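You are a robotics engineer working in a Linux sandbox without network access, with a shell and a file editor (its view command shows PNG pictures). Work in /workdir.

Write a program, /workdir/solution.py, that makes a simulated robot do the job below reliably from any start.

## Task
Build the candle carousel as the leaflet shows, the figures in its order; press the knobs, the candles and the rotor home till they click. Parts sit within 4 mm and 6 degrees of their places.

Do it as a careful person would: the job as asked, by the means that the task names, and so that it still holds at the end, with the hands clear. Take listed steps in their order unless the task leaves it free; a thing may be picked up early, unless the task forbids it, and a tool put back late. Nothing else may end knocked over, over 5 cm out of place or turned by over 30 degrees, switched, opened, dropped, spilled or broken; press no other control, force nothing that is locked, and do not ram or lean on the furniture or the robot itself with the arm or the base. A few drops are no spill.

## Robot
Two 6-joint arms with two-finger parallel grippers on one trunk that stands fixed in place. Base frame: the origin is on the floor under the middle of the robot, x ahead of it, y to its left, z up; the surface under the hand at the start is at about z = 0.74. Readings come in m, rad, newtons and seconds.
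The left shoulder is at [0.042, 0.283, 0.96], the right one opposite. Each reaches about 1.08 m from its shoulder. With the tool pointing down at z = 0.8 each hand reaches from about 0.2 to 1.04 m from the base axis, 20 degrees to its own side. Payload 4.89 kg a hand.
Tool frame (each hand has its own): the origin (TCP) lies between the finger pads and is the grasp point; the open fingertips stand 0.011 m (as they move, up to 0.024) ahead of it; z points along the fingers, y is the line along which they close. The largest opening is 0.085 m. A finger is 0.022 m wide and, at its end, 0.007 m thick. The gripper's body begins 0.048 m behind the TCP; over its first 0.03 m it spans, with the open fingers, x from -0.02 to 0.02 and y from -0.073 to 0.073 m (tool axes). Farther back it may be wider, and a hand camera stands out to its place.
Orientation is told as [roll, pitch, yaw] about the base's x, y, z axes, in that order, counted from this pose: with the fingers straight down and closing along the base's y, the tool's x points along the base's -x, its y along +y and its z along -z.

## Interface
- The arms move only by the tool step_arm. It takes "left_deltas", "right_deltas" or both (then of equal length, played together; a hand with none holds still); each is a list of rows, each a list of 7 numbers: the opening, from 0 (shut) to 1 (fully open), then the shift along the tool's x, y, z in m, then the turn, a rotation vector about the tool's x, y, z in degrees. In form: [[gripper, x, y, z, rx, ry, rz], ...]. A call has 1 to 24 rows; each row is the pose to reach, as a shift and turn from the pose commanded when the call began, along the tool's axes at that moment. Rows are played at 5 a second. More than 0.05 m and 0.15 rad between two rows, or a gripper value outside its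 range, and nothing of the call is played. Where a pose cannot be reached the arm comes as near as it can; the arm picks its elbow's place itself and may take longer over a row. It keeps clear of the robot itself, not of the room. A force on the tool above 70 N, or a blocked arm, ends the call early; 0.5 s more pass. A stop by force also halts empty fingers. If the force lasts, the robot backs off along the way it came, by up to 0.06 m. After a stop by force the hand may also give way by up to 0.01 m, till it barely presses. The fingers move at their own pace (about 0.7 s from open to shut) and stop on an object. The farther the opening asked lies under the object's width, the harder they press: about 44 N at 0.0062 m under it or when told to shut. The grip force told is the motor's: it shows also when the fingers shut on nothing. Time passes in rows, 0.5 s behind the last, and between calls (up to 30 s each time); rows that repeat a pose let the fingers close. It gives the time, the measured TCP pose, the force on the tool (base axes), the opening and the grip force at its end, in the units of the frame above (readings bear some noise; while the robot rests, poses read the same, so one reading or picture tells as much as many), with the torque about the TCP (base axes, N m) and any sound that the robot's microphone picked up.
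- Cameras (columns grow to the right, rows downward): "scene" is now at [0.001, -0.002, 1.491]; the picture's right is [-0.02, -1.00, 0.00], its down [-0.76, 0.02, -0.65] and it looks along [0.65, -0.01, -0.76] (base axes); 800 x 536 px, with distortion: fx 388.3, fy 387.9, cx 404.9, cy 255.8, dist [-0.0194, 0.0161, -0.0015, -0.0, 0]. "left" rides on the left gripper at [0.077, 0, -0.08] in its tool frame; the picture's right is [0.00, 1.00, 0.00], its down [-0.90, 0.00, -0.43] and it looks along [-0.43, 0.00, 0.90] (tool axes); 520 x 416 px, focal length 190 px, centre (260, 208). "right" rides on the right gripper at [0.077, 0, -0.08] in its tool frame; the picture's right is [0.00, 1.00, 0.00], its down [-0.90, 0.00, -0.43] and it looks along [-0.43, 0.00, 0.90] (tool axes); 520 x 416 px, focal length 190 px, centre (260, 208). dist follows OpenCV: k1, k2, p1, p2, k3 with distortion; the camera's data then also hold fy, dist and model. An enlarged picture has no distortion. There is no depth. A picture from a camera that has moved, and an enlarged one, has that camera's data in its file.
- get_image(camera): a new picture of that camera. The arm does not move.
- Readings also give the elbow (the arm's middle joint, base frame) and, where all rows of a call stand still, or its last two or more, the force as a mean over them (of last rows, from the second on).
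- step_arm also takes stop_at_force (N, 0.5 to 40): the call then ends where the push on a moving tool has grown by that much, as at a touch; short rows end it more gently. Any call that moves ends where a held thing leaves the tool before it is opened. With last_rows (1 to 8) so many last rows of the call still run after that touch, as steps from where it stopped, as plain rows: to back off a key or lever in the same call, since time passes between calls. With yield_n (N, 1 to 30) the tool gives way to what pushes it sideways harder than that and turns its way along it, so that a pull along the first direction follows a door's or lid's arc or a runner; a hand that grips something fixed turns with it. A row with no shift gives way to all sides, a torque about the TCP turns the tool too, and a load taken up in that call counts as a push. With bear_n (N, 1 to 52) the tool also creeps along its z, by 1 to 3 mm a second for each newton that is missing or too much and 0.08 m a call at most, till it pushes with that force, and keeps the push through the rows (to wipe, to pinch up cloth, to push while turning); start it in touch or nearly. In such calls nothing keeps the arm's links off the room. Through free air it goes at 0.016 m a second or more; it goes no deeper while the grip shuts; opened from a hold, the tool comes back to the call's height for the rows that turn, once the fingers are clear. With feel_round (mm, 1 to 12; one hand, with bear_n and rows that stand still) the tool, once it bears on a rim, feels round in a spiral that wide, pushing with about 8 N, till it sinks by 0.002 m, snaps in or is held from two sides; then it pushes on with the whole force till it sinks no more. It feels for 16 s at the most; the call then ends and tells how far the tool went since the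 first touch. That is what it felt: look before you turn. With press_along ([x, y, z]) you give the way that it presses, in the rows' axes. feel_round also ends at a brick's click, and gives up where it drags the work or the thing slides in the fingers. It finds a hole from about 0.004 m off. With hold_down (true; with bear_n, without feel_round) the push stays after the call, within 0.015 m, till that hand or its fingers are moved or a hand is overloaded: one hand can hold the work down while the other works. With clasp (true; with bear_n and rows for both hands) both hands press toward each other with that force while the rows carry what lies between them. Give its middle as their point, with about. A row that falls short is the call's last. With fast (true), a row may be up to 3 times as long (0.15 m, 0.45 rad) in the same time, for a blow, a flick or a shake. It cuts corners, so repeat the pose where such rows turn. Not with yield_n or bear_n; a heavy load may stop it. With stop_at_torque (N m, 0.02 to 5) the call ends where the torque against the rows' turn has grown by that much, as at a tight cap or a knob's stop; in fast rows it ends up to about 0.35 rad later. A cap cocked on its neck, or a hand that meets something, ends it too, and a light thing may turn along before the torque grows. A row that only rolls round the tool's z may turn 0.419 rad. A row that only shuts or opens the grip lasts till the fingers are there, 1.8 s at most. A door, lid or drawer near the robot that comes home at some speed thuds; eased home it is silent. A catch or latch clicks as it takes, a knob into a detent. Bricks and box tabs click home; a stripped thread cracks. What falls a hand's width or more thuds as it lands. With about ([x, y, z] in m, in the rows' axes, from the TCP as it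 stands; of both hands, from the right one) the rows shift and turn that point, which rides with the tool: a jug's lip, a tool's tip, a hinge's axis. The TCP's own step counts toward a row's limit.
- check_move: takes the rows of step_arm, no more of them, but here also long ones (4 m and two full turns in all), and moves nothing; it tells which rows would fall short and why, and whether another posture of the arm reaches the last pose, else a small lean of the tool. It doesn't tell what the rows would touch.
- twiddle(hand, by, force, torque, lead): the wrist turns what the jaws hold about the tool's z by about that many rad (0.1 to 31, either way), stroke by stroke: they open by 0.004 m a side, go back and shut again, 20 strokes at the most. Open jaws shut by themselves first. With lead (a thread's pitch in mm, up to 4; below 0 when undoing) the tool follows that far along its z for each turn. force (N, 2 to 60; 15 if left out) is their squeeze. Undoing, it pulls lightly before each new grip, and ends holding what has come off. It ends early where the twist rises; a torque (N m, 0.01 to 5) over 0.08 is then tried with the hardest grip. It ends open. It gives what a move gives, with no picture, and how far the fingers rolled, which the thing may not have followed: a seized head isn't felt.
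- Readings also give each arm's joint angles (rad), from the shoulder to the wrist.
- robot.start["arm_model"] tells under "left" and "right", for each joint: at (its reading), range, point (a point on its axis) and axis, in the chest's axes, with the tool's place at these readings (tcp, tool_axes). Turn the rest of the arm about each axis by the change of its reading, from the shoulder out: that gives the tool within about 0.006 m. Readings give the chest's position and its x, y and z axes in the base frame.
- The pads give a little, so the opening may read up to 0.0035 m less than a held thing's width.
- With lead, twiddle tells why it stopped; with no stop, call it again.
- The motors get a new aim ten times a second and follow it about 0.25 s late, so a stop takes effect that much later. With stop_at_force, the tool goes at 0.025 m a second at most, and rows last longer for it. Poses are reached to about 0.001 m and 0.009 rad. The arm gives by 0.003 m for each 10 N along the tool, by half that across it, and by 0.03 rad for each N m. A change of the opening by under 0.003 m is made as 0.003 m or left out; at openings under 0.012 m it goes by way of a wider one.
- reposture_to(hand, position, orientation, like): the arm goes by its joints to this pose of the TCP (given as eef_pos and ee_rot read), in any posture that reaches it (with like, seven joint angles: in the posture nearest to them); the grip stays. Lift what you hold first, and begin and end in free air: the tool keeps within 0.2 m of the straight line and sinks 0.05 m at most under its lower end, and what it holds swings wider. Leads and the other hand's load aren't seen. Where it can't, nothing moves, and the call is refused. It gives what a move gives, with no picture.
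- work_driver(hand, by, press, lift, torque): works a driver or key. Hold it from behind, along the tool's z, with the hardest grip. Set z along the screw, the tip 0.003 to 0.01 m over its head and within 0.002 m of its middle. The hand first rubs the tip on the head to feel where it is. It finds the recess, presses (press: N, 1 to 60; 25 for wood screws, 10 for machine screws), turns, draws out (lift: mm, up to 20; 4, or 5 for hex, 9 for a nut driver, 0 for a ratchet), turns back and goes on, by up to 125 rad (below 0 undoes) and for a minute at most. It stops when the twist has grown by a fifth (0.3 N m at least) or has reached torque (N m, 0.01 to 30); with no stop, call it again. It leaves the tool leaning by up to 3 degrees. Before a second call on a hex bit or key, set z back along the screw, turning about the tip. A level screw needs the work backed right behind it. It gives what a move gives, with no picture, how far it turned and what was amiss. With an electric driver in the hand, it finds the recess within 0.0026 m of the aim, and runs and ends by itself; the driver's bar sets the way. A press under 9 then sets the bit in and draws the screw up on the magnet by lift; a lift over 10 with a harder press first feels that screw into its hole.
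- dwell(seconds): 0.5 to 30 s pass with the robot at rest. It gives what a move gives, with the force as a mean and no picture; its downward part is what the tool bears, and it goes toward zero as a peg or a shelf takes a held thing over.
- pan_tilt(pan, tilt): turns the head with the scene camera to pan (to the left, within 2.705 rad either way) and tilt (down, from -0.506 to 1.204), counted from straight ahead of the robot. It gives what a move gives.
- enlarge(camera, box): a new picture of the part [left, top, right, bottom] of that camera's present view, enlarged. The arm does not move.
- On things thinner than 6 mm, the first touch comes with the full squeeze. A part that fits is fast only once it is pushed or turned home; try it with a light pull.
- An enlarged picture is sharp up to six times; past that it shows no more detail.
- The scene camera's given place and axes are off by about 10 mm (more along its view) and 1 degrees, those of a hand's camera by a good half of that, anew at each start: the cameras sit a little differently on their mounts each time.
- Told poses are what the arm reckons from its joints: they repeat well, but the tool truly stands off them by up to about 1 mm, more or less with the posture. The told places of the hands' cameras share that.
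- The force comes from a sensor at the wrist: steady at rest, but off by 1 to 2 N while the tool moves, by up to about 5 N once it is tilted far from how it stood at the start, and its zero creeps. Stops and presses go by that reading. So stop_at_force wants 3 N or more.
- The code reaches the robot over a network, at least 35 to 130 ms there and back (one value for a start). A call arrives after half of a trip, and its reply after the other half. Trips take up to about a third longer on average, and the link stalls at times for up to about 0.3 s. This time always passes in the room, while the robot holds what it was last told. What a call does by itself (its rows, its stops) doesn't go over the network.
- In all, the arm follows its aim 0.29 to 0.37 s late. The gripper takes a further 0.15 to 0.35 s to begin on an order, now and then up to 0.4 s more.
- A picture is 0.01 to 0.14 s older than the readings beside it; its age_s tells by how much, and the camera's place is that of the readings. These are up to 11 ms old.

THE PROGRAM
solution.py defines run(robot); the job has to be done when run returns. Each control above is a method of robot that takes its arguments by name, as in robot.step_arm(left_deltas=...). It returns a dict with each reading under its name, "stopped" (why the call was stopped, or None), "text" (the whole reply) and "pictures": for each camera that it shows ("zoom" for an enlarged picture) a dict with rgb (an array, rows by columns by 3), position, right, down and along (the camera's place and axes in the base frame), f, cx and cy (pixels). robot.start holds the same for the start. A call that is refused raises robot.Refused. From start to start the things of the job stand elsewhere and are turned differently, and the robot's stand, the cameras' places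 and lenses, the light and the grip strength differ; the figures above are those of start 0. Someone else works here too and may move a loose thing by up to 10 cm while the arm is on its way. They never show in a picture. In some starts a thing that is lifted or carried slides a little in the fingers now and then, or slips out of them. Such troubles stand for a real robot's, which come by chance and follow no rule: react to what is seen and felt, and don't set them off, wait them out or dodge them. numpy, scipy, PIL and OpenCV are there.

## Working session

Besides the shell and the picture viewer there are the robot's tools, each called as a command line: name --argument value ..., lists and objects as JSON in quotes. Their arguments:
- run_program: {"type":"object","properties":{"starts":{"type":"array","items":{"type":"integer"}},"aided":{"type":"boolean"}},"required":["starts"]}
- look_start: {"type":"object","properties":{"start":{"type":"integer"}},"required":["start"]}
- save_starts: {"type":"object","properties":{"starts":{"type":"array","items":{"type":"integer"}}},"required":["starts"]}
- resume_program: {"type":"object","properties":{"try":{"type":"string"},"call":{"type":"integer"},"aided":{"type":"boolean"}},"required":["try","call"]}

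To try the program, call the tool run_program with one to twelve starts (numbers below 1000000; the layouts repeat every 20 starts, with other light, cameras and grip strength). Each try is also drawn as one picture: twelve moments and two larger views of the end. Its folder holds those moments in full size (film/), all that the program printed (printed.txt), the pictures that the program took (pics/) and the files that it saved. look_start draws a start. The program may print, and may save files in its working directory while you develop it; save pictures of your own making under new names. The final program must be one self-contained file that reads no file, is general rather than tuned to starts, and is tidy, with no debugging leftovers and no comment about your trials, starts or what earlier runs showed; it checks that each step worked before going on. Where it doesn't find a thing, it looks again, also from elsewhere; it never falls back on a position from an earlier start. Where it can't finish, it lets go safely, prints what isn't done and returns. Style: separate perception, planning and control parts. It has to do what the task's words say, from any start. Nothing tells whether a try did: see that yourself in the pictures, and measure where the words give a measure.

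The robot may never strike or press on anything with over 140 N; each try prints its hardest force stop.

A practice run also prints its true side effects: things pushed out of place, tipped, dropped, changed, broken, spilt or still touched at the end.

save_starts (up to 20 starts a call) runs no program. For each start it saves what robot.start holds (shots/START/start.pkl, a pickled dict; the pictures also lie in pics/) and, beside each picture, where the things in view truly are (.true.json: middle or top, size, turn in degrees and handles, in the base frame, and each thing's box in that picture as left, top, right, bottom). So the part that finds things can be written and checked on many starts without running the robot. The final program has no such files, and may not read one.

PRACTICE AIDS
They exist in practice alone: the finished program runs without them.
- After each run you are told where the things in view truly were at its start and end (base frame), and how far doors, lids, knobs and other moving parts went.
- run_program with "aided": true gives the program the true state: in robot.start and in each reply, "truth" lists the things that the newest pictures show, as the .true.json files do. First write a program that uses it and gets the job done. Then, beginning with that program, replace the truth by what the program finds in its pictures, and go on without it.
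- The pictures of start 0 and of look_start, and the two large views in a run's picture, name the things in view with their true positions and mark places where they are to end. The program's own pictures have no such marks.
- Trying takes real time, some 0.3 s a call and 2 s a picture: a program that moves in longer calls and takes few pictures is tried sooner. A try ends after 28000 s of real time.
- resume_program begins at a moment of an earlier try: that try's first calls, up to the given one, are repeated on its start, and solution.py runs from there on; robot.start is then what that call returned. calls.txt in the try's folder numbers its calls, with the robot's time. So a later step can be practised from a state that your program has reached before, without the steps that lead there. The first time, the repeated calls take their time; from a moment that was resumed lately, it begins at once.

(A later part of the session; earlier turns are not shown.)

```bash
cd /workdir; cat src/scene.py; sed -n 597,620p src/planner.py
```

```text
from fallen import *
# ======================================================================================
# Perception, part 4: keeping track of the build, the loose parts and what a hand holds.
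# ======================================================================================

SEEN, MISSING = 0.5, 0.35
ROLLING_REACH, KIT_REACH = 0.25, 0.55
KNOB_ON_SHOULDER = 111 * DEG


def drift(kind, first, second):
    """How far a thing's ends (and, unless it is round, a point aside) lie apart in two poses."""
    ends = np.array([0 * UP, kind.height * UP] + [(0.02 if kind.wheel else kind.radius, 0, 0)] * bool(kind.symmetry))
    return np.linalg.norm(transform(first, ends) - transform(second, ends), axis=1).max()


def is_in_view(thing, views, others):
    return sum(len(view.outline(thing.kind, thing.pose, others)[0]) for view in views) >= 25


def measure_resting(part, views, others, floor):
    """Measures a loose part from close by; a tall one may lean, and one that has fallen may be propped up."""
    pose, kind = part.pose, part.kind
    place = upright(np.r_[part.middle[:2], floor], heading(pose[:3, 2]))
    rests = [lying_pose(kind)] + [leaning_pose(KNOB, KNOB_ON_SHOULDER)] * (kind is KNOB)
    if lies(pose) and min(drift(kind, place @ rest, pose) for rest in rests) < 6 * MM:
        yaws = np.arange(8 if kind is KNOB else 1) * np.pi / 4
        starts = [place @ upright((0, 0, 0), yaw) @ rest for rest in rests for yaw in yaws]
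        leans = [unit(np.cross(pose[:3, 2], UP)) * 0.4 * MM / kind.height]
    elif lean_of(pose) > 3 * DEG:
        starts, leans = [pose], np.eye(3)[:2] * 2 * DEG
    else:
        starts, leans = [pose], np.eye(3)[:2] * (0.5 if kind in (SPINDLE, POST, CANDLE) else 0.05) * DEG
    sightings = []
    for reach in (6 * MM, 14 * MM):
        if all(seen.quality < 0.7 for seen in sightings):
            sightings += [sharpen(Thing(kind, start), views, reach, others, turn_known=False) for start in starts]
    part = max(sightings, key=lambda seen: seen.quality)
    return fit(part, views, np.vstack([table_freedom(part, MM), turns(part.pose, part.middle, *leans)]), others=others)


def measure_seated(part, views, others, proud, sway):
    """Measures a built part, which may be turned and, if `proud`, not be down; a tall one's top may be `sway` off."""
    kind, pose, foot = part.kind, part.pose, part.pose[:3, 3]
    x, y, z = pose[:3, :3].T
    if kind in (SPINDLE, POST):
        swing = 2 * MM / kind.height
        sweeps = [(row, round(sway / (2 * MM))) for row in turns(pose, foot, x * swing, y * swing)]
        pose = best_aligned(kind, pose_grid(pose, *sweeps), views, 2 * MM, others, pull=3)[1]
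    elif kind is TURNTABLE and not proud:
        sweeps = zip(np.vstack([shifts(x * MM, y * MM), turns(pose, foot, x * 1.3 * DEG, y * 1.3 * DEG)]), (1, 1, 6, 6))
        pose = best_aligned(kind, pose_grid(pose, *sweeps), views, MM, others, pull=3)[1]
    else:
        sweeps = zip(shifts(x * MM, y * MM, z * MM), (2, 2, 8 * proud))
        pose = best_aligned(kind, pose_grid(shifted(pose, z * 5 * MM * proud), *sweeps), views, MM, others, pull=3)[1]
    lean = {TURNTABLE: 2.0, BEARING: 0.1}.get(kind, 1.0) * DEG
    freedom = np.vstack([shifts(x * 0.5 * MM, y * 0.5 * MM, z * (0.5 if proud else 0.05) * MM),
                         turns(pose, pose[:3, 3], x * lean, y * lean, z * (3 if kind.symmetry else 0.01) * DEG)])
    return fit(Thing(kind, pose), views, freedom, slack=2.5 * MM, others=others)


def measure_tipped(turntable, place, views, others):
    """Measures the turntable, which tips and turns at the lightest touch, most exactly at the peg at this place."""
    pose = turntable.pose
    pivot, outward = transform(pose, -UP * 12 * MM), unit(pose[:3, :3] @ (place * (1, 1, 0)))
    onward = np.cross(pose[:3, 2], outward)
    ways = np.vstack([turns(pose, pivot, onward * 0.7 * DEG, outward * 0.8 * DEG), shifts(outward * MM, onward * MM)])
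    start = best_aligned(TURNTABLE, pose_grid(pose, *zip(ways, (10, 4, 2, 1))), views, 0.7 * MM, others, pull=10)[1]
    freedom = np.vstack([ways * [[5], [4], [1], [1]], shifts(UP * 0.3 * MM), turns(pose, pivot, pose[:3, 2] * 2 * DEG)])
    seen = fit(turntable, views, freedom, start, MM, others)
    peg = seen.pose @ upright(place)
    start = best_aligned(PEG, pose_grid(peg, (shifts(onward * 0.5 * MM)[0], 10)), views, 0.5 * MM, others, pull=10)[1]
    found = fit(Thing(PEG, peg), views, shifts(onward * 3 * MM, outward * 0.3 * MM, UP * 0.2 * MM), start, MM, others)
    if found.quality > SEEN:
        yaw = (found.pose - peg)[:3, 3] @ onward / np.hypot(*place[:2])
        seen.pose = seen.pose @ upright((0, 0, 0), yaw)
        seen.pose[:3, 3] += found.pose[:3, 3] - transform(seen.pose, place)
    return seen


def keeled_bearing(seat, views):
    """The pose of a bearing that is tipped up in its ring, toward where the views show spindle and turntable."""
    pivot = make_pose(transform(seat, BEARING.middle) + UP * 3 * MM)
    swings = np.vstack([circle(lean, 0, 6 * lean) for lean in range(12, 42)]) * DEG
    poses = np.array([pivot @ make_pose(axes=turn(swing)) @ make_pose(-BEARING.middle) for swing in swings])
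    total, count = colour_sums("white", poses[:, None, :3, 3] + poses[:, None, :3, 2] * np.c_[0.07:0.18:0.01], views)
    disc = make_pose(np.add(SPINDLE_STEP.place, TURNTABLE_STEP.place) * MM)
    return poses[np.argmax(np.mean(total / (count + 1), axis=1) + colour_scores(TURNTABLE, poses @ disc, views))]


def settled_in_hand(part, grasp_point):
    """A part's pose in the tool's frame once the pads have turned it flush and centred it."""
    closing = part.pose[1, :3]
    flush = unit(closing * ((0, 0, 1) if abs(closing[2]) > 0.7 else (part.kind is not CROSSBAR, 1, 0)))
    axes = part.pose[:3, :3] @ turn(np.cross(flush, closing))
    return make_pose(transform(part.pose, grasp_point) * (1, 0, 1) - axes @ grasp_point, axes)


def measure_gripped(load, view):
    """Measures a part (given in the tool's frame) that the pads have shut on, but not yet lifted."""
    part = Thing(load.kind, view.tool @ load.pose)
    x, y, z, pivot = view.tool[:3].T
    spin = 4 * DEG if part.kind.wheel else 0.2 * DEG
    freedom = np.vstack([shifts(np.cross(y, UP) * 0.5 * MM, y * 0.3 * MM, z * 0.3 * MM, UP * 0.2 * MM),
                         turns(part.pose, pivot, y * 0.2 * DEG, np.cross(y, UP) * 0.2 * DEG),
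                         turns(part.pose, part.middle, UP * spin)])
    seen = fit(part, [view], freedom, slack=2 * MM)
    return Thing(load.kind, inverse(view.tool) @ seen.pose, seen.quality)


def measure_held(load, view):
    """Measures a carried part (given in the tool's frame), which may have slid, swung and spun between the pads."""
    part, (x, y, z, pivot) = Thing(load.kind, view.tool @ load.pose), view.tool[:3].T
    pivot = pivot + 12 * MM * z

    def refined(start, play):
        freedom = np.vstack([shifts(x * play, y * 0.1 * MM, z * play),
                             turns(start, pivot, x * 0.2 * DEG, y * play / 0.03, z * 0.2 * DEG),
                             turns(start, part.middle, start[:3, 2] * part.kind.wheel * play / 0.02)])
        return fit(part, [view], freedom, start)

    swing = np.clip(1.2 * MM / np.linalg.norm(part.cloud - pivot, axis=1).max(), 0.5 * DEG, 3 * DEG)
    ways, start = np.vstack([shifts(x * MM, z * MM), turns(part.pose, pivot, y * swing)]), part.pose
    if part.kind.wheel:
        sweeps = zip([*2 * ways, np.r_[0, 0, 0, start[:3, 2] * 1.5 * DEG]], (1, 5, 3, 15))
        start = best_aligned(part.kind, pose_grid(start, *sweeps), [view], 2 * MM, pull=5)[1]
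    start = best_aligned(part.kind, pose_grid(start, *zip(ways, (8, 12, 8))), [view], 1.2 * MM, pull=5)[1]
    still, slid = refined(part.pose, 0.25 * MM), refined(start, 2 * MM)
    seen = slid if slid.quality > still.quality + 0.15 else still
    if load.kind is CROSSBAR:
        seen = fit(seen, [view], turns(seen.pose, pivot, y * 2 * DEG))
    return Thing(load.kind, inverse(view.tool) @ seen.pose, seen.quality)


class Scene:
    """What is known of the table: the base, the parts built onto it (by step), the loose parts and the rest.

    checked: the built steps whose parts have been seen to be home; lost: parts where they were last known to be;
    headroom: how tall those may stand, till they have been looked for; refuted: where close views showed no part;
    bystanders: where there was clutter while no part was missing.
    """

    def __init__(self, base):
        self.base, self.floor = base, base.pose[2, 3]
        self.built, self.pressed, self.checked, self.loose = {}, {}, set(), []
        self.lost, self.refuted, self.headroom, self.reach = [], [], 0.0, ROLLING_REACH
        self.rack, self.stands = None, []
        self.clutter = self.places = np.zeros((0, 3))
        self.bystanders = cKDTree(self.clutter[:, :2])

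    @property
    def open_steps(self):
        return [step for step in LEAFLET if step not in self.built or step.clicks and step not in self.pressed]

    @property
    def front(self):
        """The way from the base toward the robot."""
        return unit(self.base.middle * (-1, -1, 0))

    @property
    def figures(self):
        return [step for step in FIGURE_STEPS if step in self.built]

    @property
    def is_keeled_over(self):
        return TURNTABLE_STEP in self.built and lean_of(self.built[SPINDLE_STEP].pose) > 10 * DEG

    @property
    def racked(self):
        return [part for part in self.loose if self.rack and not lies(part.pose)
                and RACK.hull.distance(transform(inverse(self.rack.pose), part.pose[:3, 3])) < 0]

    @property
    def things(self):
        return [self.base, *self.built.values(), *self.loose, *self.stands, *([self.rack] if self.rack else [])]

    @property
    def build_cloud(self):
        return np.vstack([thing.cloud for thing in (self.base, *self.built.values())])

    @property
    def wanted(self):
        """The kinds of the parts that are still to be built in, but whose place is not known."""
        known = Counter(part.kind for part in self.loose)
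        return list((Counter(step.kind for step in LEAFLET if step not in self.built) - known).elements())

    def near(self, point, reach, *besides):
        return [thing for thing in self.things if thing not in besides
                and np.linalg.norm((thing.middle - point)[:2]) < reach + thing.kind.radius]

    def obstacles(self, *besides, sway=True):
        """Points on everything; a free spindle counts with all the room that it may sway in, or else as upright."""
        things = [thing for thing in self.things if thing not in besides]
        if SPINDLE_STEP in self.built and CROSSBAR_STEP not in self.built and not self.is_keeled_over:
            things = [thing for thing in things if sway or thing is not self.built[SPINDLE_STEP]]
            things.append(Thing(SWAY if sway else SPINDLE, self.seat(SPINDLE_STEP)))
        if self.figures == FIGURE_STEPS:
            things.append(Thing(ROUND, self.built[TURNTABLE_STEP].pose))
        return cKDTree(np.vstack([self.clutter, *(thing.cloud for thing in things)]))

    # ---- the build

    def seat(self, step):
        """Where a step's part belongs, given how its host stands; the first figure's peg is to face the front."""
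        host = self.built[step.host] if step.host else self.base
        seat = host.pose @ upright(np.array(step.place) * MM)
        if step is TURNTABLE_STEP:
            return seat @ upright((0, 0, 0), heading(self.front @ seat[:3, :3]) - heading(FIGURE_STEPS[0].place))
        return make_pose(seat[:3, 3], self.base.pose[:3, :3]) if step is SPINDLE_STEP else seat

    def move(self, host, pose):
        """Moves the base (host None) or a built part, with all that it carries."""
        thing = self.built[host] if host else self.base
        change = pose @ inverse(thing.pose)
        thing.pose = pose
        for step, part in self.built.items():
            if step.host is host:
                self.move(step, change @ part.pose)

    def undo(self, host):
        """Strikes a step from the built ones and gives its part; the parts that rest on it count as lost."""
        for step in [step for step in self.built if step.host is host]:
            self.lose(self.undo(step))
        self.pressed.pop(host, None)
        self.checked.discard(host)
        return self.built.pop(host)

    def measure_base(self, views):
        """Measures the base anew; tells whether it was found, or None if the views do not show its place."""
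        views = [view for view in views if view.shows(view.project(self.base.cloud)).mean() > 0.5]
        others = self.near(self.base.middle, 0.15, self.base)
        if not is_in_view(self.base, views, others):
            return None
        seen = sharpen(self.base, views, 4 * MM, others)
        if seen.quality > SEEN:
            self.move(None, seen.pose)
        return bool(seen.quality > SEEN)

    def measure_built(self, step, views, proud=False):
        """Measures a built part anew; tells whether it was found, or None if the views leave that open."""
        part, sway = self.built[step], (28 if step is SPINDLE_STEP else 8 if proud else 2) * MM
        others = self.near(self.base.middle, 0.15, part)
        if step in POST_STEPS or step is SPINDLE_STEP and CROSSBAR_STEP in self.built:
            self.move(step, self.seat(step))
            sway = 2 * MM
        elif step is not SPINDLE_STEP:
            self.sink(step)
        if not is_in_view(part, views, others):
            return None
        if part.kind.wheel:
            self.move(step, self.turned(step, views, others))
        seen = measure_seated(part, views, others, proud, sway)
        if seen.quality > SEEN:
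            self.move(step, seen.pose)
            return True
        glimpsed = seen.quality > MISSING and (step in self.checked or likeness(seen, views) > 0.05)
        return None if glimpsed or self.is_captive(step) else False

    def measure_peg(self, step, views):
        """Measures the turntable for a figure's step; gives how high that peg is tipped, or None if it is not seen."""
        turntable, place = self.built[TURNTABLE_STEP], np.array(step.place) * MM
        seen = measure_tipped(turntable, place, views, self.near(turntable.middle, 0.15, turntable))
        if seen.quality < MISSING:
            return None
        self.move(TURNTABLE_STEP, seen.pose)
        return seen.pose[2, :2] @ place[:2]

    def turned(self, step, views, others):
        """The turntable's or the rotor's pose after it may have turned by itself; figures tell by how much."""
        part = self.built[step]
        figures = [figure for figure in self.built if figure.host is step]
        if not figures:
            return nearest_turn(Thing(part.kind, aligned(part.kind, part.pose, views, 3 * MM, others, False)), part.pose)
        poses = np.array([part.pose @ upright((0, 0, 0), yaw) for yaw in np.arange(0, 360, 2) * DEG])
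        scores = sum(colour_scores(figure.kind, poses @ upright(np.array(figure.place) * MM), views) for figure in figures)
        return poses[ndimage.gaussian_filter1d(scores, 3, mode="wrap").argmax()]

    def is_home(self, step):
        """Whether a built part is down on its seat and stands straight on it; a figure may have ridden on a little."""
        error, play = inverse(self.seat(step)) @ self.built[step].pose, 2 if step in FIGURE_STEPS else 1
        return np.hypot(*error[:2, 3]) < 3 * MM * play and error[2, 3] < 2.5 * MM * play and lean_of(error) < 7 * DEG

    def is_captive(self, step):
        """Whether a part is known to be home, and cannot leave its seat unless the spindle or the crossbar does."""
        if step in (SPINDLE_STEP, TURNTABLE_STEP):
            return CROSSBAR_STEP in self.checked
        return step in self.checked and SPINDLE_STEP in self.built and (step is BEARING_STEP or step in FIGURE_STEPS)

    def off_axis(self, step):
        """How far a built part's middle stands from the base's axis."""
        return np.hypot(*transform(inverse(self.base.pose), self.built[step].middle)[:2])

    def find_base(self, views):
        """Finds the base anew after it has been moved; tells whether it did."""
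        base = find_part(BASE, views, self.floor, self.stands)
        if base:
            self.move(None, nearest_turn(base, self.base.pose))
        return bool(base)

    def stand_spindle(self, bearing_pose):
        """Takes the bearing to have this pose, with the spindle straight in it."""
        self.move(BEARING_STEP, bearing_pose)
        self.move(SPINDLE_STEP, bearing_pose @ make_pose(np.array(SPINDLE_STEP.place) * MM))

    def find_keeled(self, views):
        """Looks whether the spindle has keeled over with its bearing, till the turntable's rim met the base."""
        if TURNTABLE_STEP not in self.built or CROSSBAR_STEP in self.built:
            return False
        before = {step: part.pose for step, part in self.built.items()}
        self.stand_spindle(keeled_bearing(self.seat(BEARING_STEP), views))
        if self.measure_built(SPINDLE_STEP, views) and self.measure_built(TURNTABLE_STEP, views):
            return True
        for step, pose in before.items():
            self.built[step].pose = pose
        return False

    def find_seated(self, step, lost, views):
        """Looks whether a lost part is on this step's seat after all; if so, it counts as built."""
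        seat = self.seat(step)
        spin = heading((inverse(seat) @ lost.pose)[:3, 0]) * step.kind.wheel
        part = self.built[step] = Thing(step.kind, seat @ upright((0, 0, 0), spin))
        if self.measure_built(step, views, proud=True) and self.is_home(step) and likeness(part, views) > 0.15:
            self.settle(step)
            self.lost.remove(lost)
        else:
            del self.built[step]

    def review_build(self, views):
        """Measures the built parts anew; those that are not home count as loose, or as lost if they are not seen."""
        for step in LEAFLET:
            if step not in self.built:
                if step.kind in self.wanted and self.last_seen(step.kind) and step.host in (None, *self.built):
                    self.find_seated(step, self.last_seen(step.kind)[0], views)
            elif step in (SPINDLE_STEP, TURNTABLE_STEP) or not self.is_captive(step):
                found = self.measure_built(step, views, proud=step not in self.checked)
                if not found and step is SPINDLE_STEP and self.find_keeled(views):
                    found = True
                if found and (step in self.checked or self.is_home(step)):
                    self.settle(step)
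                elif found is False:
                    self.lose(self.undo(step))
                elif found and not self.pressed.get(step):
                    self.loose.append(self.undo(step))

    def sink(self, step):
        """Takes a part to be exactly as high as its seat."""
        seat, pose = self.seat(step), self.built[step].pose
        self.move(step, shifted(pose, -seat[:3, 2] * (inverse(seat) @ pose)[2, 3]))

    def settle(self, step):
        """Notes that a part has been seen to be home."""
        self.sink(step)
        self.checked.add(step)

    # ---- the table

    @staticmethod
    def mask(views, things, bare=()):
        for view in views:
            view.mask(things, bare)

    def mask_alike(self, views, kind):
        alike = [thing for thing in self.things if thing.kind.colour == kind.colour]
        self.mask(views, alike, [part for part in self.built.values() if part.kind is TURNTABLE])

    def correct(self, part, pose):
        """Takes a loose part to have this pose; if it stands in the rack, the rack and its other parts are off as much."""
        shift = (pose - part.pose)[:3, 3] * (1, 1, 0)
        for thing in (self.rack, *self.racked) if part in self.racked else ():
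            thing.pose = shifted(thing.pose, shift)
        part.pose = pose

    def lose(self, part):
        self.lost.append(part)
        self.headroom = max(self.headroom, RACK.height + part.kind.length)

    def take_stock(self, views):
        """Brings everything on the table up to date, from views that cover it; gives the lost parts that it found."""
        self.mask(views, [])
        grid, on_table = table_top(views, self.floor)
        self.stands = find_stands(views, grid, on_table, self.stands)
        self.mask(views, [self.base, *self.built.values(), *self.stands])
        self.find_rack(views)
        there = [part for part in self.loose
                 if not self.refutals(part.middle) and (part in self.racked or self.is_still_there(part, views))]
        self.lost, self.loose = self.lost + [part for part in self.loose if part not in there], list(there)
        for kind in sorted(self.wanted, key=lambda kind: -kind.length):
            self.loose += filter(None, [self.search(kind, views)])
        self.mask(views, self.things)
        self.places = grid[::4, ::4][ndimage.binary_erosion(on_table, iterations=24)[::4, ::4]]
        clutter = find_clutter(views, grid, on_table)
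        known = cKDTree(np.vstack([thing.cloud[:, :2] for thing in (self.base, *self.built.values(), *self.loose)]))
        self.clutter, self.headroom = clutter[known.query(clutter[:, :2])[0] > 10 * MM], 0.0
        if not (self.lost or self.wanted):
            self.bystanders = cKDTree(self.clutter[:, :2])
        return [part for part in self.loose if part not in there and self.last_seen(part.kind)]

    def last_seen(self, kind):
        return [part for part in self.lost if part.kind is kind]

    def refutals(self, points):
        return sum(np.linalg.norm(points - place, axis=-1) < 15 * MM for place in self.refuted)

    def fall_places(self, kind):
        """Where parts of a kind were lost, but for those that were just not found where they seemed to rest."""
        return [part.middle[:2] for part in self.last_seen(kind) if not self.refutals(part.middle)]

    def odds(self, kind, points):
        """How likely it is that what looks like a part is one: less so far from the base, or from where it fell."""
        beyond = np.maximum(np.linalg.norm(points - self.base.middle, axis=-1) - KIT_REACH, 0)
        rolled = [np.linalg.norm(points[..., :2] - place, axis=-1) for place in self.fall_places(kind)]
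        doubts = self.refutals(points) + (self.bystanders.query(points[..., :2])[0] < 7 * MM)
        return np.exp(-beyond / 0.15 - np.min(rolled or 0, axis=0) / 0.7) * 0.6 ** doubts

    def search(self, kind, views):
        """Looks for a part all over the table, or, if one of its kind has fallen, around there."""
        lost, places, area = self.last_seen(kind), self.fall_places(kind), WORK_AREA
        if places:
            area = np.clip([np.min(places, axis=0) - self.reach, np.max(places, axis=0) + self.reach], *WORK_AREA)
        self.mask(views, self.things)
        odds = functools.partial(self.odds, kind)
        resting = find_part(kind, views, self.floor, self.stands, area, odds)
        if resting and not lost:
            return resting
        self.mask_alike(views, kind)
        hints = [part.pose for part in lost if all(drift(kind, part.pose, thing.pose) > 10 * MM for thing in self.things)]
        found = filter(None, (resting, find_fallen(kind, views, self.floor, self.things, area, odds, hints)))
        return max(found, key=lambda part: merit(part, views) * odds(part.middle), default=None)

    def confirm(self, part, views):
        """Measures a part that has fallen or may have rolled, in close views; it is lost if they do not show it."""
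        if not views:
            return
        self.loose.remove(part)
        self.mask_alike(views, part.kind)
        area = part.middle[:2] + np.c_[-1, 1].T * (part.kind.length / 2 + 0.02)
        seen = (best_way_round(part, views, self.floor, self.things)
                or find_fallen(part.kind, views, self.floor, self.things, area))
        if seen:
            self.loose.insert(0, seen)
            self.refuted = [place for place in self.refuted if np.linalg.norm(place - seen.middle) > 20 * MM]
        else:
            self.lost += [] if self.last_seen(part.kind) else [part]
            self.refuted.append(part.middle)

    def close_search(self):
        """Forgets where the parts were lost that have been found; the others will be looked for farther off."""
        self.lost = [part for part in self.lost if part.kind in self.wanted]
        self.reach = self.reach + 0.25 if self.lost else ROLLING_REACH

    def is_still_there(self, thing, views):
        return sharpen(thing, views, 3 * MM, self.near(thing.middle, 0.2, thing)).quality > 0.6

    def find_rack(self, views):
        if self.rack and self.is_still_there(self.rack, views):
            return
        rack = find_part(RACK, views, self.floor, self.stands)
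        if rack and self.rack:
            for part in self.racked:
                part.pose = rack.pose @ inverse(self.rack.pose) @ part.pose
        elif rack:
            self.loose += [Thing(kind, rack.pose @ upright(np.r_[place, RACK_FLOOR] * MM))
                           for kind in (SPINDLE, POST, CANDLE) for place in RACK_PLACES[kind.name]]
        self.rack = rack or self.rack
class HoleSearch:
    """Where to aim next, given where a hole was expected and the spots at which a part did not go in."""

    SPOTS = table_grid(np.array([(-4, -4), (4.1, 4.1)]) * MM, 0.25 * MM, 0).reshape(-1, 3)

    def __init__(self, expected):
        self.spots = self.SPOTS + expected
        self.odds = np.exp(-np.linalg.norm(self.SPOTS, axis=1) / MM)

    def caught_from(self, spots):
        return np.exp(-(np.linalg.norm((spots[..., None, :] - self.spots)[..., :2], axis=-1) / (0.85 * MM)) ** 4)

    def rule_out(self, spot):
        self.odds *= 1 - 0.9 * self.caught_from(spot)

    def best_spot(self):
        return self.spots[np.argmax(self.caught_from(self.spots) @ self.odds)]
```

```bash
cd /workdir; cp -r src tmp/src_v14; cat tmp/ed.py; cat tmp/dev.py; sed -n 1,556p src/planner.py | grep -n "def \|^class " 
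```

```text
def _path(f): return '/workdir/'+(f if '.' in f else 'src/%s.py'%f)
def sub(f,a,b,n=1):
    f=_path(f); t=open(f).read(); assert t.count(a)>=1,(f,a); open(f,'w').write(t.replace(a,b,n))
def redef(f,start,end,new):
    """replace from the line starting with `start` up to (not including) `end` (None: EOF)"""
    f=_path(f); t=open(f).read(); i=t.index(start); j=t.index(end,i+1) if end else len(t); open(f,'w').write(t[:i]+new+t[j:])
# ---- development footer (never in the final file)
import pickle, sys, time, traceback, io
np.set_printoptions(precision=1,suppress=True,linewidth=200)
DEV=dict(resume=None,stop=None,verbose=True)
KINDS={k.name:k for k in list(globals().values()) if isinstance(k,Kind)}
class Proxy:
    def __init__(s,robot,n=0): s._r=robot; s.n=n; s.start=robot.start; s.Refused=robot.Refused; s.log=[]; s.last=None; s.pics={}
    def __getattr__(s,name):
        f=getattr(s._r,name)
        def call(**kw):
            r=f(**kw); s.n+=1; s.last=r
            for p in r.get('pictures',{}).values(): p['n']=s.n; s.pics[s.n]=cv2.imencode('.jpg',p['rgb'][...,::-1],[cv2.IMWRITE_JPEG_QUALITY,98,cv2.IMWRITE_JPEG_SAMPLING_FACTOR,cv2.IMWRITE_JPEG_SAMPLING_FACTOR_444])[1]
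            s.log.append((s.n,name,kw,{k:({c:{a:b for a,b in p.items() if a!='rgb'} for c,p in v.items()} if k=='pictures' else v) for k,v in r.items()}))
            if name not in('enlarge','get_image'):
                odd=[l for l in r['text'].split('\n') if not l.startswith(('t:','left_','right_','chest','head pan','left joints','right joints'))]
                odd=[l for l in odd if 'by as much as was asked' not in l and not l.startswith(('hardest press','stops so far'))]
                if odd: say('  !',' | '.join(odd)[:400])
            return r
        return call
PX=[None]; FITS=[]
def say(*a): print('[%d]'%PX[0].n,*a)
class P_(pickle.Pickler):
    def persistent_id(s,o):
        if isinstance(o,Proxy): return 'robot'
        if isinstance(o,Kind): return 'k'+o.name
        if isinstance(o,Step): return 's%d'%LEAFLET.index(o)
        if isinstance(o,type) and globals().get(o.__name__) is o: return 'c'+o.__name__
class U_(pickle.Unpickler):
    def persistent_load(s,p): return PX[0] if p=='robot' else KINDS[p[1:]] if p[0]=='k' else LEAFLET[int(p[1:])] if p[0]=='s' else globals()[p[1:]]
def dvec(a,b): return np.r_[(b[:3,3]-a[:3,3])*1000,turn_vector(b[:3,:3]@a[:3,:3].T)/DEG]
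def eul(T):
    a=Rotation.from_matrix(T[:3,:3]@tool_axes(0)).as_euler('ZXY')/DEG; return '%.0f/%.0f/%.0f'%(a[0],-a[2],a[1])
_vinit=View.__init__
def vinit(s,picture,camera,opening,load=None):
    _vinit(s,picture,camera,opening,load); s.rec=dict(n=picture.get('n'),pic={k:v for k,v in picture.items() if k!='rgb'},opening=opening,load=load and (load.kind.name,load.pose))
View.__init__=vinit
def vrec(v): return dict(v.rec,mount=v.camera.mount,corr=v.camera.correction.copy(),tone=v.camera.table_tone)
_fit=fit
def fit(thing,views,freedom,start=None,slack=1.5*MM,others=()):
    r=_fit(thing,views,freedom,start,slack,others); who=sys._getframe(1).f_code.co_name
    if who=='measure_seated': thing=sys._getframe(1).f_locals['part']
    if len(views)<15 and who!='recalibrate' and sys._getframe(2).f_code.co_name!='<genexpr>':
        FITS.append(dict(n=PX[0].n,who=who,kind=thing.kind.name,prior=thing.pose,start=start,pose=r.pose,q=r.quality,freedom=freedom,slack=slack,views=[vrec(v) for v in views],others=[(o.kind.name,o.pose) for o in others]))
        if DEV['verbose']: say('  fit#%d'%(len(FITS)-1),who,thing.kind.name,'q%.2f'%r.quality,dvec(thing.pose,r.pose))
    return r
_cal=calibrate
def calibrate(views,base,*a):
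    r=_cal(views,base,*a); camera=views[0].camera
    if len(views)<10:
        FITS.append(dict(n=PX[0].n,who='cal',kind='base',prior=base.pose,pose=r.pose,q=r.quality,views=[vrec(v) for v in views],others=[]))
        say('  cal',len(views),'q%.2f'%r.quality,dvec(base.pose,r.pose),dvec(np.eye(4),camera.correction))
    return r
def wrap_method(cls,name,before=None,after=None):
    f=getattr(cls,name)
    def g(s,*a,**k):
        if before: before(s,*a,**k)
        r=f(s,*a,**k)
        if after: after(s,r,*a,**k)
        return r
    setattr(cls,name,g)
def where(s): return (inverse(W[0].scene.base.pose)@s.carried.pose)[:3,3]*1000
wrap_method(Arm,'sink',after=lambda s,r,*a:say('  sink',r,'F',s.force,'part',where(s)))
def after_play(s,r,poses,**o):
    if DEV['verbose'] and s.load and (o.get('stop_at_force')==6 or not r) or sys._getframe(2).f_code.co_name=='press':
        h=vis(s.pose)
        if s.load and W[0].scene: h=(inverse(W[0].scene.base.pose)@s.carried.pose)[:3,3]*1000
        say('  play',len(poses),o.get('stop_at_force',''),r,'F',s.force,'w%.1f'%(s.width*1000),'err',dvec(s.aim,s.pose)[:3],'part',h)
wrap_method(Arm,'play',after=after_play)
wrap_method(Builder,'plan',after=lambda s,r,part,*a:r and say(' plan',part.kind.name,r.arm.name,'pick',eul(part.pose@r.grasp.pick),'place',eul(r.goal@r.grasp.hold),'cost %.1f'%r.cost,'' if r.to_seat else 'STAGING'))
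class Halt(BaseException): pass
def before_build(s,step):
    i=LEAFLET.index(step); say('STEP',i,step.kind.name,'t=%.0f'%PX[0].last['t'] if PX[0].last and 't' in PX[0].last else '')
    with open('state_%d.pkl'%i,'wb') as f: P_(f).dump((PX[0].n,s))
    if DEV['stop']==i: raise Halt
wrap_method(Builder,'build',before=before_build,after=lambda s,r,step:step in s.scene.built and say(' built',step.kind.name,dvec(np.eye(4),inverse(s.scene.seat(step))@s.scene.built[step].pose)[:3],'lean %.1f'%(lean_of(s.scene.built[step].pose)/DEG)))
W=[None]
def after_watch(s,r,arm,step,*a):
    T=s.scene.built[step.host].pose; out=unit(T[:3,:3]@(np.array(step.place)*(1,1,0))); d=((arm.carried.pose if arm.load else s.scene.seat(step))-s.scene.seat(step))[:3,3]*1000
    say('  peg tipped %.1f'%(r*1000),'fig out/on/up',np.array([d@out,d@np.cross(T[:3,2],out),d@T[:3,2]-10]),'lean %.1f'%(lean_of(T)/DEG),'z %.1f'%(vis(T)[2]))
wrap_method(Builder,'watch_peg',after=after_watch)
_open=Scene.open_steps.fget
Scene.open_steps=property(lambda s:[x for x in _open(s) if DEV.get('only') is None or LEAFLET.index(x) in DEV['only']])
def vis(T): return (inverse(W[0].scene.base.pose)@T)[:3,3]*1000
wrap_method(Scene,'is_home',after=lambda s,r,step:say('  home' if r else '  NOT HOME',step.kind.name,dvec(np.eye(4),inverse(s.seat(step))@s.built[step].pose)))
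wrap_method(Scene,'undo',before=lambda s,step:say('  UNDO',step.kind.name))
wrap_method(Builder,'press_from_above',after=lambda s,r,step:say('  TOP PRESS',step.kind.name,r.clicked))
NREC=[0]
def before_recover(s,trouble):
    NREC[0]+=1
    with open('state_r%d.pkl'%NREC[0],'wb') as f: P_(f).dump((PX[0].n,s))
    if NREC[0]>DEV.get('maxrec',99): raise Halt
def after_recover(s,r,trouble):
    say(' recovered; loose:','WANTED' if s.scene.wanted and not s.working_arm.load else '',[k.name for k in s.scene.wanted])
    if DEV.get('halt_lost') and s.scene.wanted and not s.working_arm.load: raise Halt
wrap_method(Job,'recover',before=before_recover,after=after_recover)
STOCK=[]
def before_stock(s,views,*a):
    STOCK.append(1)
    with open('stock_%d.pkl'%len(STOCK),'wb') as f: P_(f).dump((PX[0].n,(s,[vrec(v) for v in views])))
wrap_method(Scene,'take_stock',before=before_stock)
def after_confirm(s,r,part,views):
    new=[t for t in s.loose if t.kind is part.kind and np.linalg.norm(t.middle-part.middle)<.02]
    say('  CONFIRM',part.kind.name,len(views),(part.middle*1000).round(),'lean %.0f q%.2f'%(lean_of(part.pose)/DEG,part.quality),'->',[((t.middle*1000).round().tolist(),round(lean_of(t.pose)/DEG),round(float(t.quality),2)) for t in new])
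    with open('confirm_%d.pkl'%PX[0].n,'wb') as f: P_(f).dump((PX[0].n,(s,part,[vrec(v) for v in views])))
wrap_method(Scene,'confirm',after=after_confirm)
wrap_method(Builder,'__init__',after=lambda s,r,*a:W.__setitem__(0,s))
SLIP={}; RNG=[None]; NSLIP=Counter()
def after_grip(s,r,arm,part,grasp):
    k=part.kind.name; SLIP.pop(arm,None)
    if RNG[0].random()<DEV.get('slip',0) and k in DEV.get('slip_kinds',[k]) and NSLIP[k]<DEV.get('slip_max',1)*sum(x.kind is part.kind for x in LEAFLET):
        SLIP[arm]=int(RNG[0].integers(*DEV.get('slip_rows',(3,15)))); NSLIP[k]+=1
wrap_method(Builder,'grip',after=after_grip)
_play=Arm.play
def play(s,poses,**o):
    if s.load and s in SLIP:
        k=SLIP[s]
        if k>=len(poses): SLIP[s]-=len(poses)
        else:
            del SLIP[s]; d=s.deltas(poses[:k+3])
            for row in d[s.name+'_deltas'][k:]: row[0]=min(1,(s.width+.008)/FULL_OPENING)
            s.read(s.robot.step_arm(**d)); s.aim=s.pose; part,s.load=s.carried,None
            say('  FORCED SLIP',part.kind.name,(part.middle*1000).round())
            raise Slip(f"the {part.kind.name} slipped out of the fingers",part)
    return _play(s,poses,**o)
Arm.play=play
_run=run
def run(robot):
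    PX[0]=px=Proxy(robot); t0=time.time(); out=sys.stdout; sys.stdout=buf=io.StringIO()
    RNG[0]=np.random.default_rng(int(robot.start['pictures']['scene']['rgb'].sum())+DEV.get('seed',0))
    try:
        if DEV.get('exp'): DEV['exp'](px)
        elif DEV['resume']:
            d,i=DEV['resume']; px.n,w=U_(open('/workdir/runs/%s/state_%d.pkl'%(d,i),'rb')).load(); W[0]=w
            w.work(); w.finish()
        else: _run(px)
    except Halt: pass
    except Exception:
        print('Error',traceback.format_exc()[-DEV.get('tb',300):]); P_(open('state_err.pkl','wb')).dump((px.n,W[0]))
    if PX[0].last: print('END t=%.0f'%max(e[3].get('t',0) for e in px.log), 'open',[x.kind.name for x in W[0].scene.open_steps] if W[0].scene else None)
    sys.stdout=out; print(''.join(l for l in buf.getvalue().splitlines(True) if any(w in l for w in DEV.get('keys',('!','Trouble','Error','Not done','NOT'))))[-700:]); open('full.txt','w').write(buf.getvalue())
    print('real %.0f s, cpu %.0f, calls %d, pics %d'%(time.time()-t0,time.process_time(),px.n,len(px.pics)))
    pickle.dump(dict(log=px.log,pics=px.pics,fits=FITS,start={k:v for k,v in px.start.items() if k!='pictures'}),open('log.pkl','wb'))
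def peek(arm,tag):
    if not DEV.get('peek') or not arm.load or arm.load.kind.name not in DEV['peek'] or abs(arm.pose[2,2])>.8: return
    px=PX[0]; p=px.start['pictures']['scene']; T=told_pose(p); foot=arm.carried.pose[:3,3]
    l=transform(inverse(T),foot+UP*.02); u,v=l[:2]/l[2]*p['f']+(p['cx'],p['cy'])
    r=px._r.enlarge(camera='scene',box=[int(u-66),int(v-44),int(u+67),int(v+45)]); px.n+=1
    cv2.imwrite('peek_%d.jpg'%px.n,r['pictures']['zoom']['rgb'][...,::-1])
    tr=[t for t in r.get('truth',[]) if arm.load.kind.name in str(t) or 'bearing' in str(t)]
    say('  PEEK',tag,'model mid',(arm.carried.middle*1000).round(1),'foot',(foot*1000).round(1),str(tr)[:600])
wrap_method(Arm,'sink',before=lambda s,*a:peek(s,'hover'),after=lambda s,r,*a:peek(s,'sunk'))
_off=Scene.off_axis
def off_axis(s,step):
    if step not in s.built: return 0.0
    r=_off(s,step); say('  OFF AXIS %.1f'%(r*1000),vis(make_pose(s.built[step].middle))[:2],'bar',vis(s.built[CROSSBAR_STEP].pose)[:2] if CROSSBAR_STEP in s.built else None); return r+DEV.get('off_extra',0)
Scene.off_axis=off_axis
wrap_method(Builder,'right_rotor',after=lambda s,r:say('  RIGHTED rotor'))
wrap_method(Scene,'find_seated',after=lambda s,r,step,*a:step in s.built and say('  SEATED AFTER ALL',step.kind.name))
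14:def rows_along(corners, stride, swing=0.13):
24:def at_height(pose, height):
28:def hand_angles(tool):
32:def strays(planned, tool):
37:def righted(tool):
42:def glides(start, end):
53:class Room:
59:    def __init__(self, obstacles, floor, kinematics, opening, load=None, headroom=0.0):
67:    def gaps(self, tool, links, reaching_down):
86:    def is_blind(self, tool):
90:    def crowding(self, tool):
101:    def is_roomy(self, tool):
113:    def lookouts(self, tool, rise):
124:    def tops(self, tool):
131:    def glide(self, starts, ends):
145:    def route(self, start, goal):
176:class Grip:
187:    def tool_pose(self, tilt, inset=None):
203:class Grasp:
215:    def opening(self):
219:    def is_endwise(self):
223:def off_the_table(part, tool, width):
232:def width_between_pads(kind, tool):
237:def standing_grasps(grip):
244:def headstand_grasps(part):
251:def bar_grasps(part):
260:def lying_grasps(part):
276:def endwise_grasps(part):
284:def freeing_grasps(part):
300:def prying_grasps(part):
308:def rough_bar_grasps(part):
318:def is_on_edge(part):
322:def is_on_side(part):
327:def grasps_of(part):
335:def stance(kind, grasp):
344:class Transfer:
354:class TransferPlanner:
357:    def __init__(self, arms, scene, part):
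363:    def room(self, arm, opening, hold=None):
368:    def crowding(self, arm, tool, opening):
379:    def shaft(self, arm, tool, opening, rise, hold=None):
391:    def options(self, grasps, goals_for):
402:    def best(self, grasps, goals_for, rise):
420:    def grasps(self):
425:    def to_seat(self, step):
435:    def open_places(self):
447:    def to_open_place(self, step=None):
451:        def stood_by(grasps):
461:    def stood_at(self, goals, grasps, step):
469:    def laid_at(self, goals):
474:        def goals_for(grasp):
484:    def trouble_taking(self, goal):
490:    def up_again(self):
498:    def in_place(self):
502:    def onto_top(self):
513:def least_awkward(transfers):
523:def rise_for(step):
528:def shows_the_peg(grasp):
533:def stays_lying(part):
546:def tipping(scene, figures):
556:def wedging(scene, spindle, side):
```

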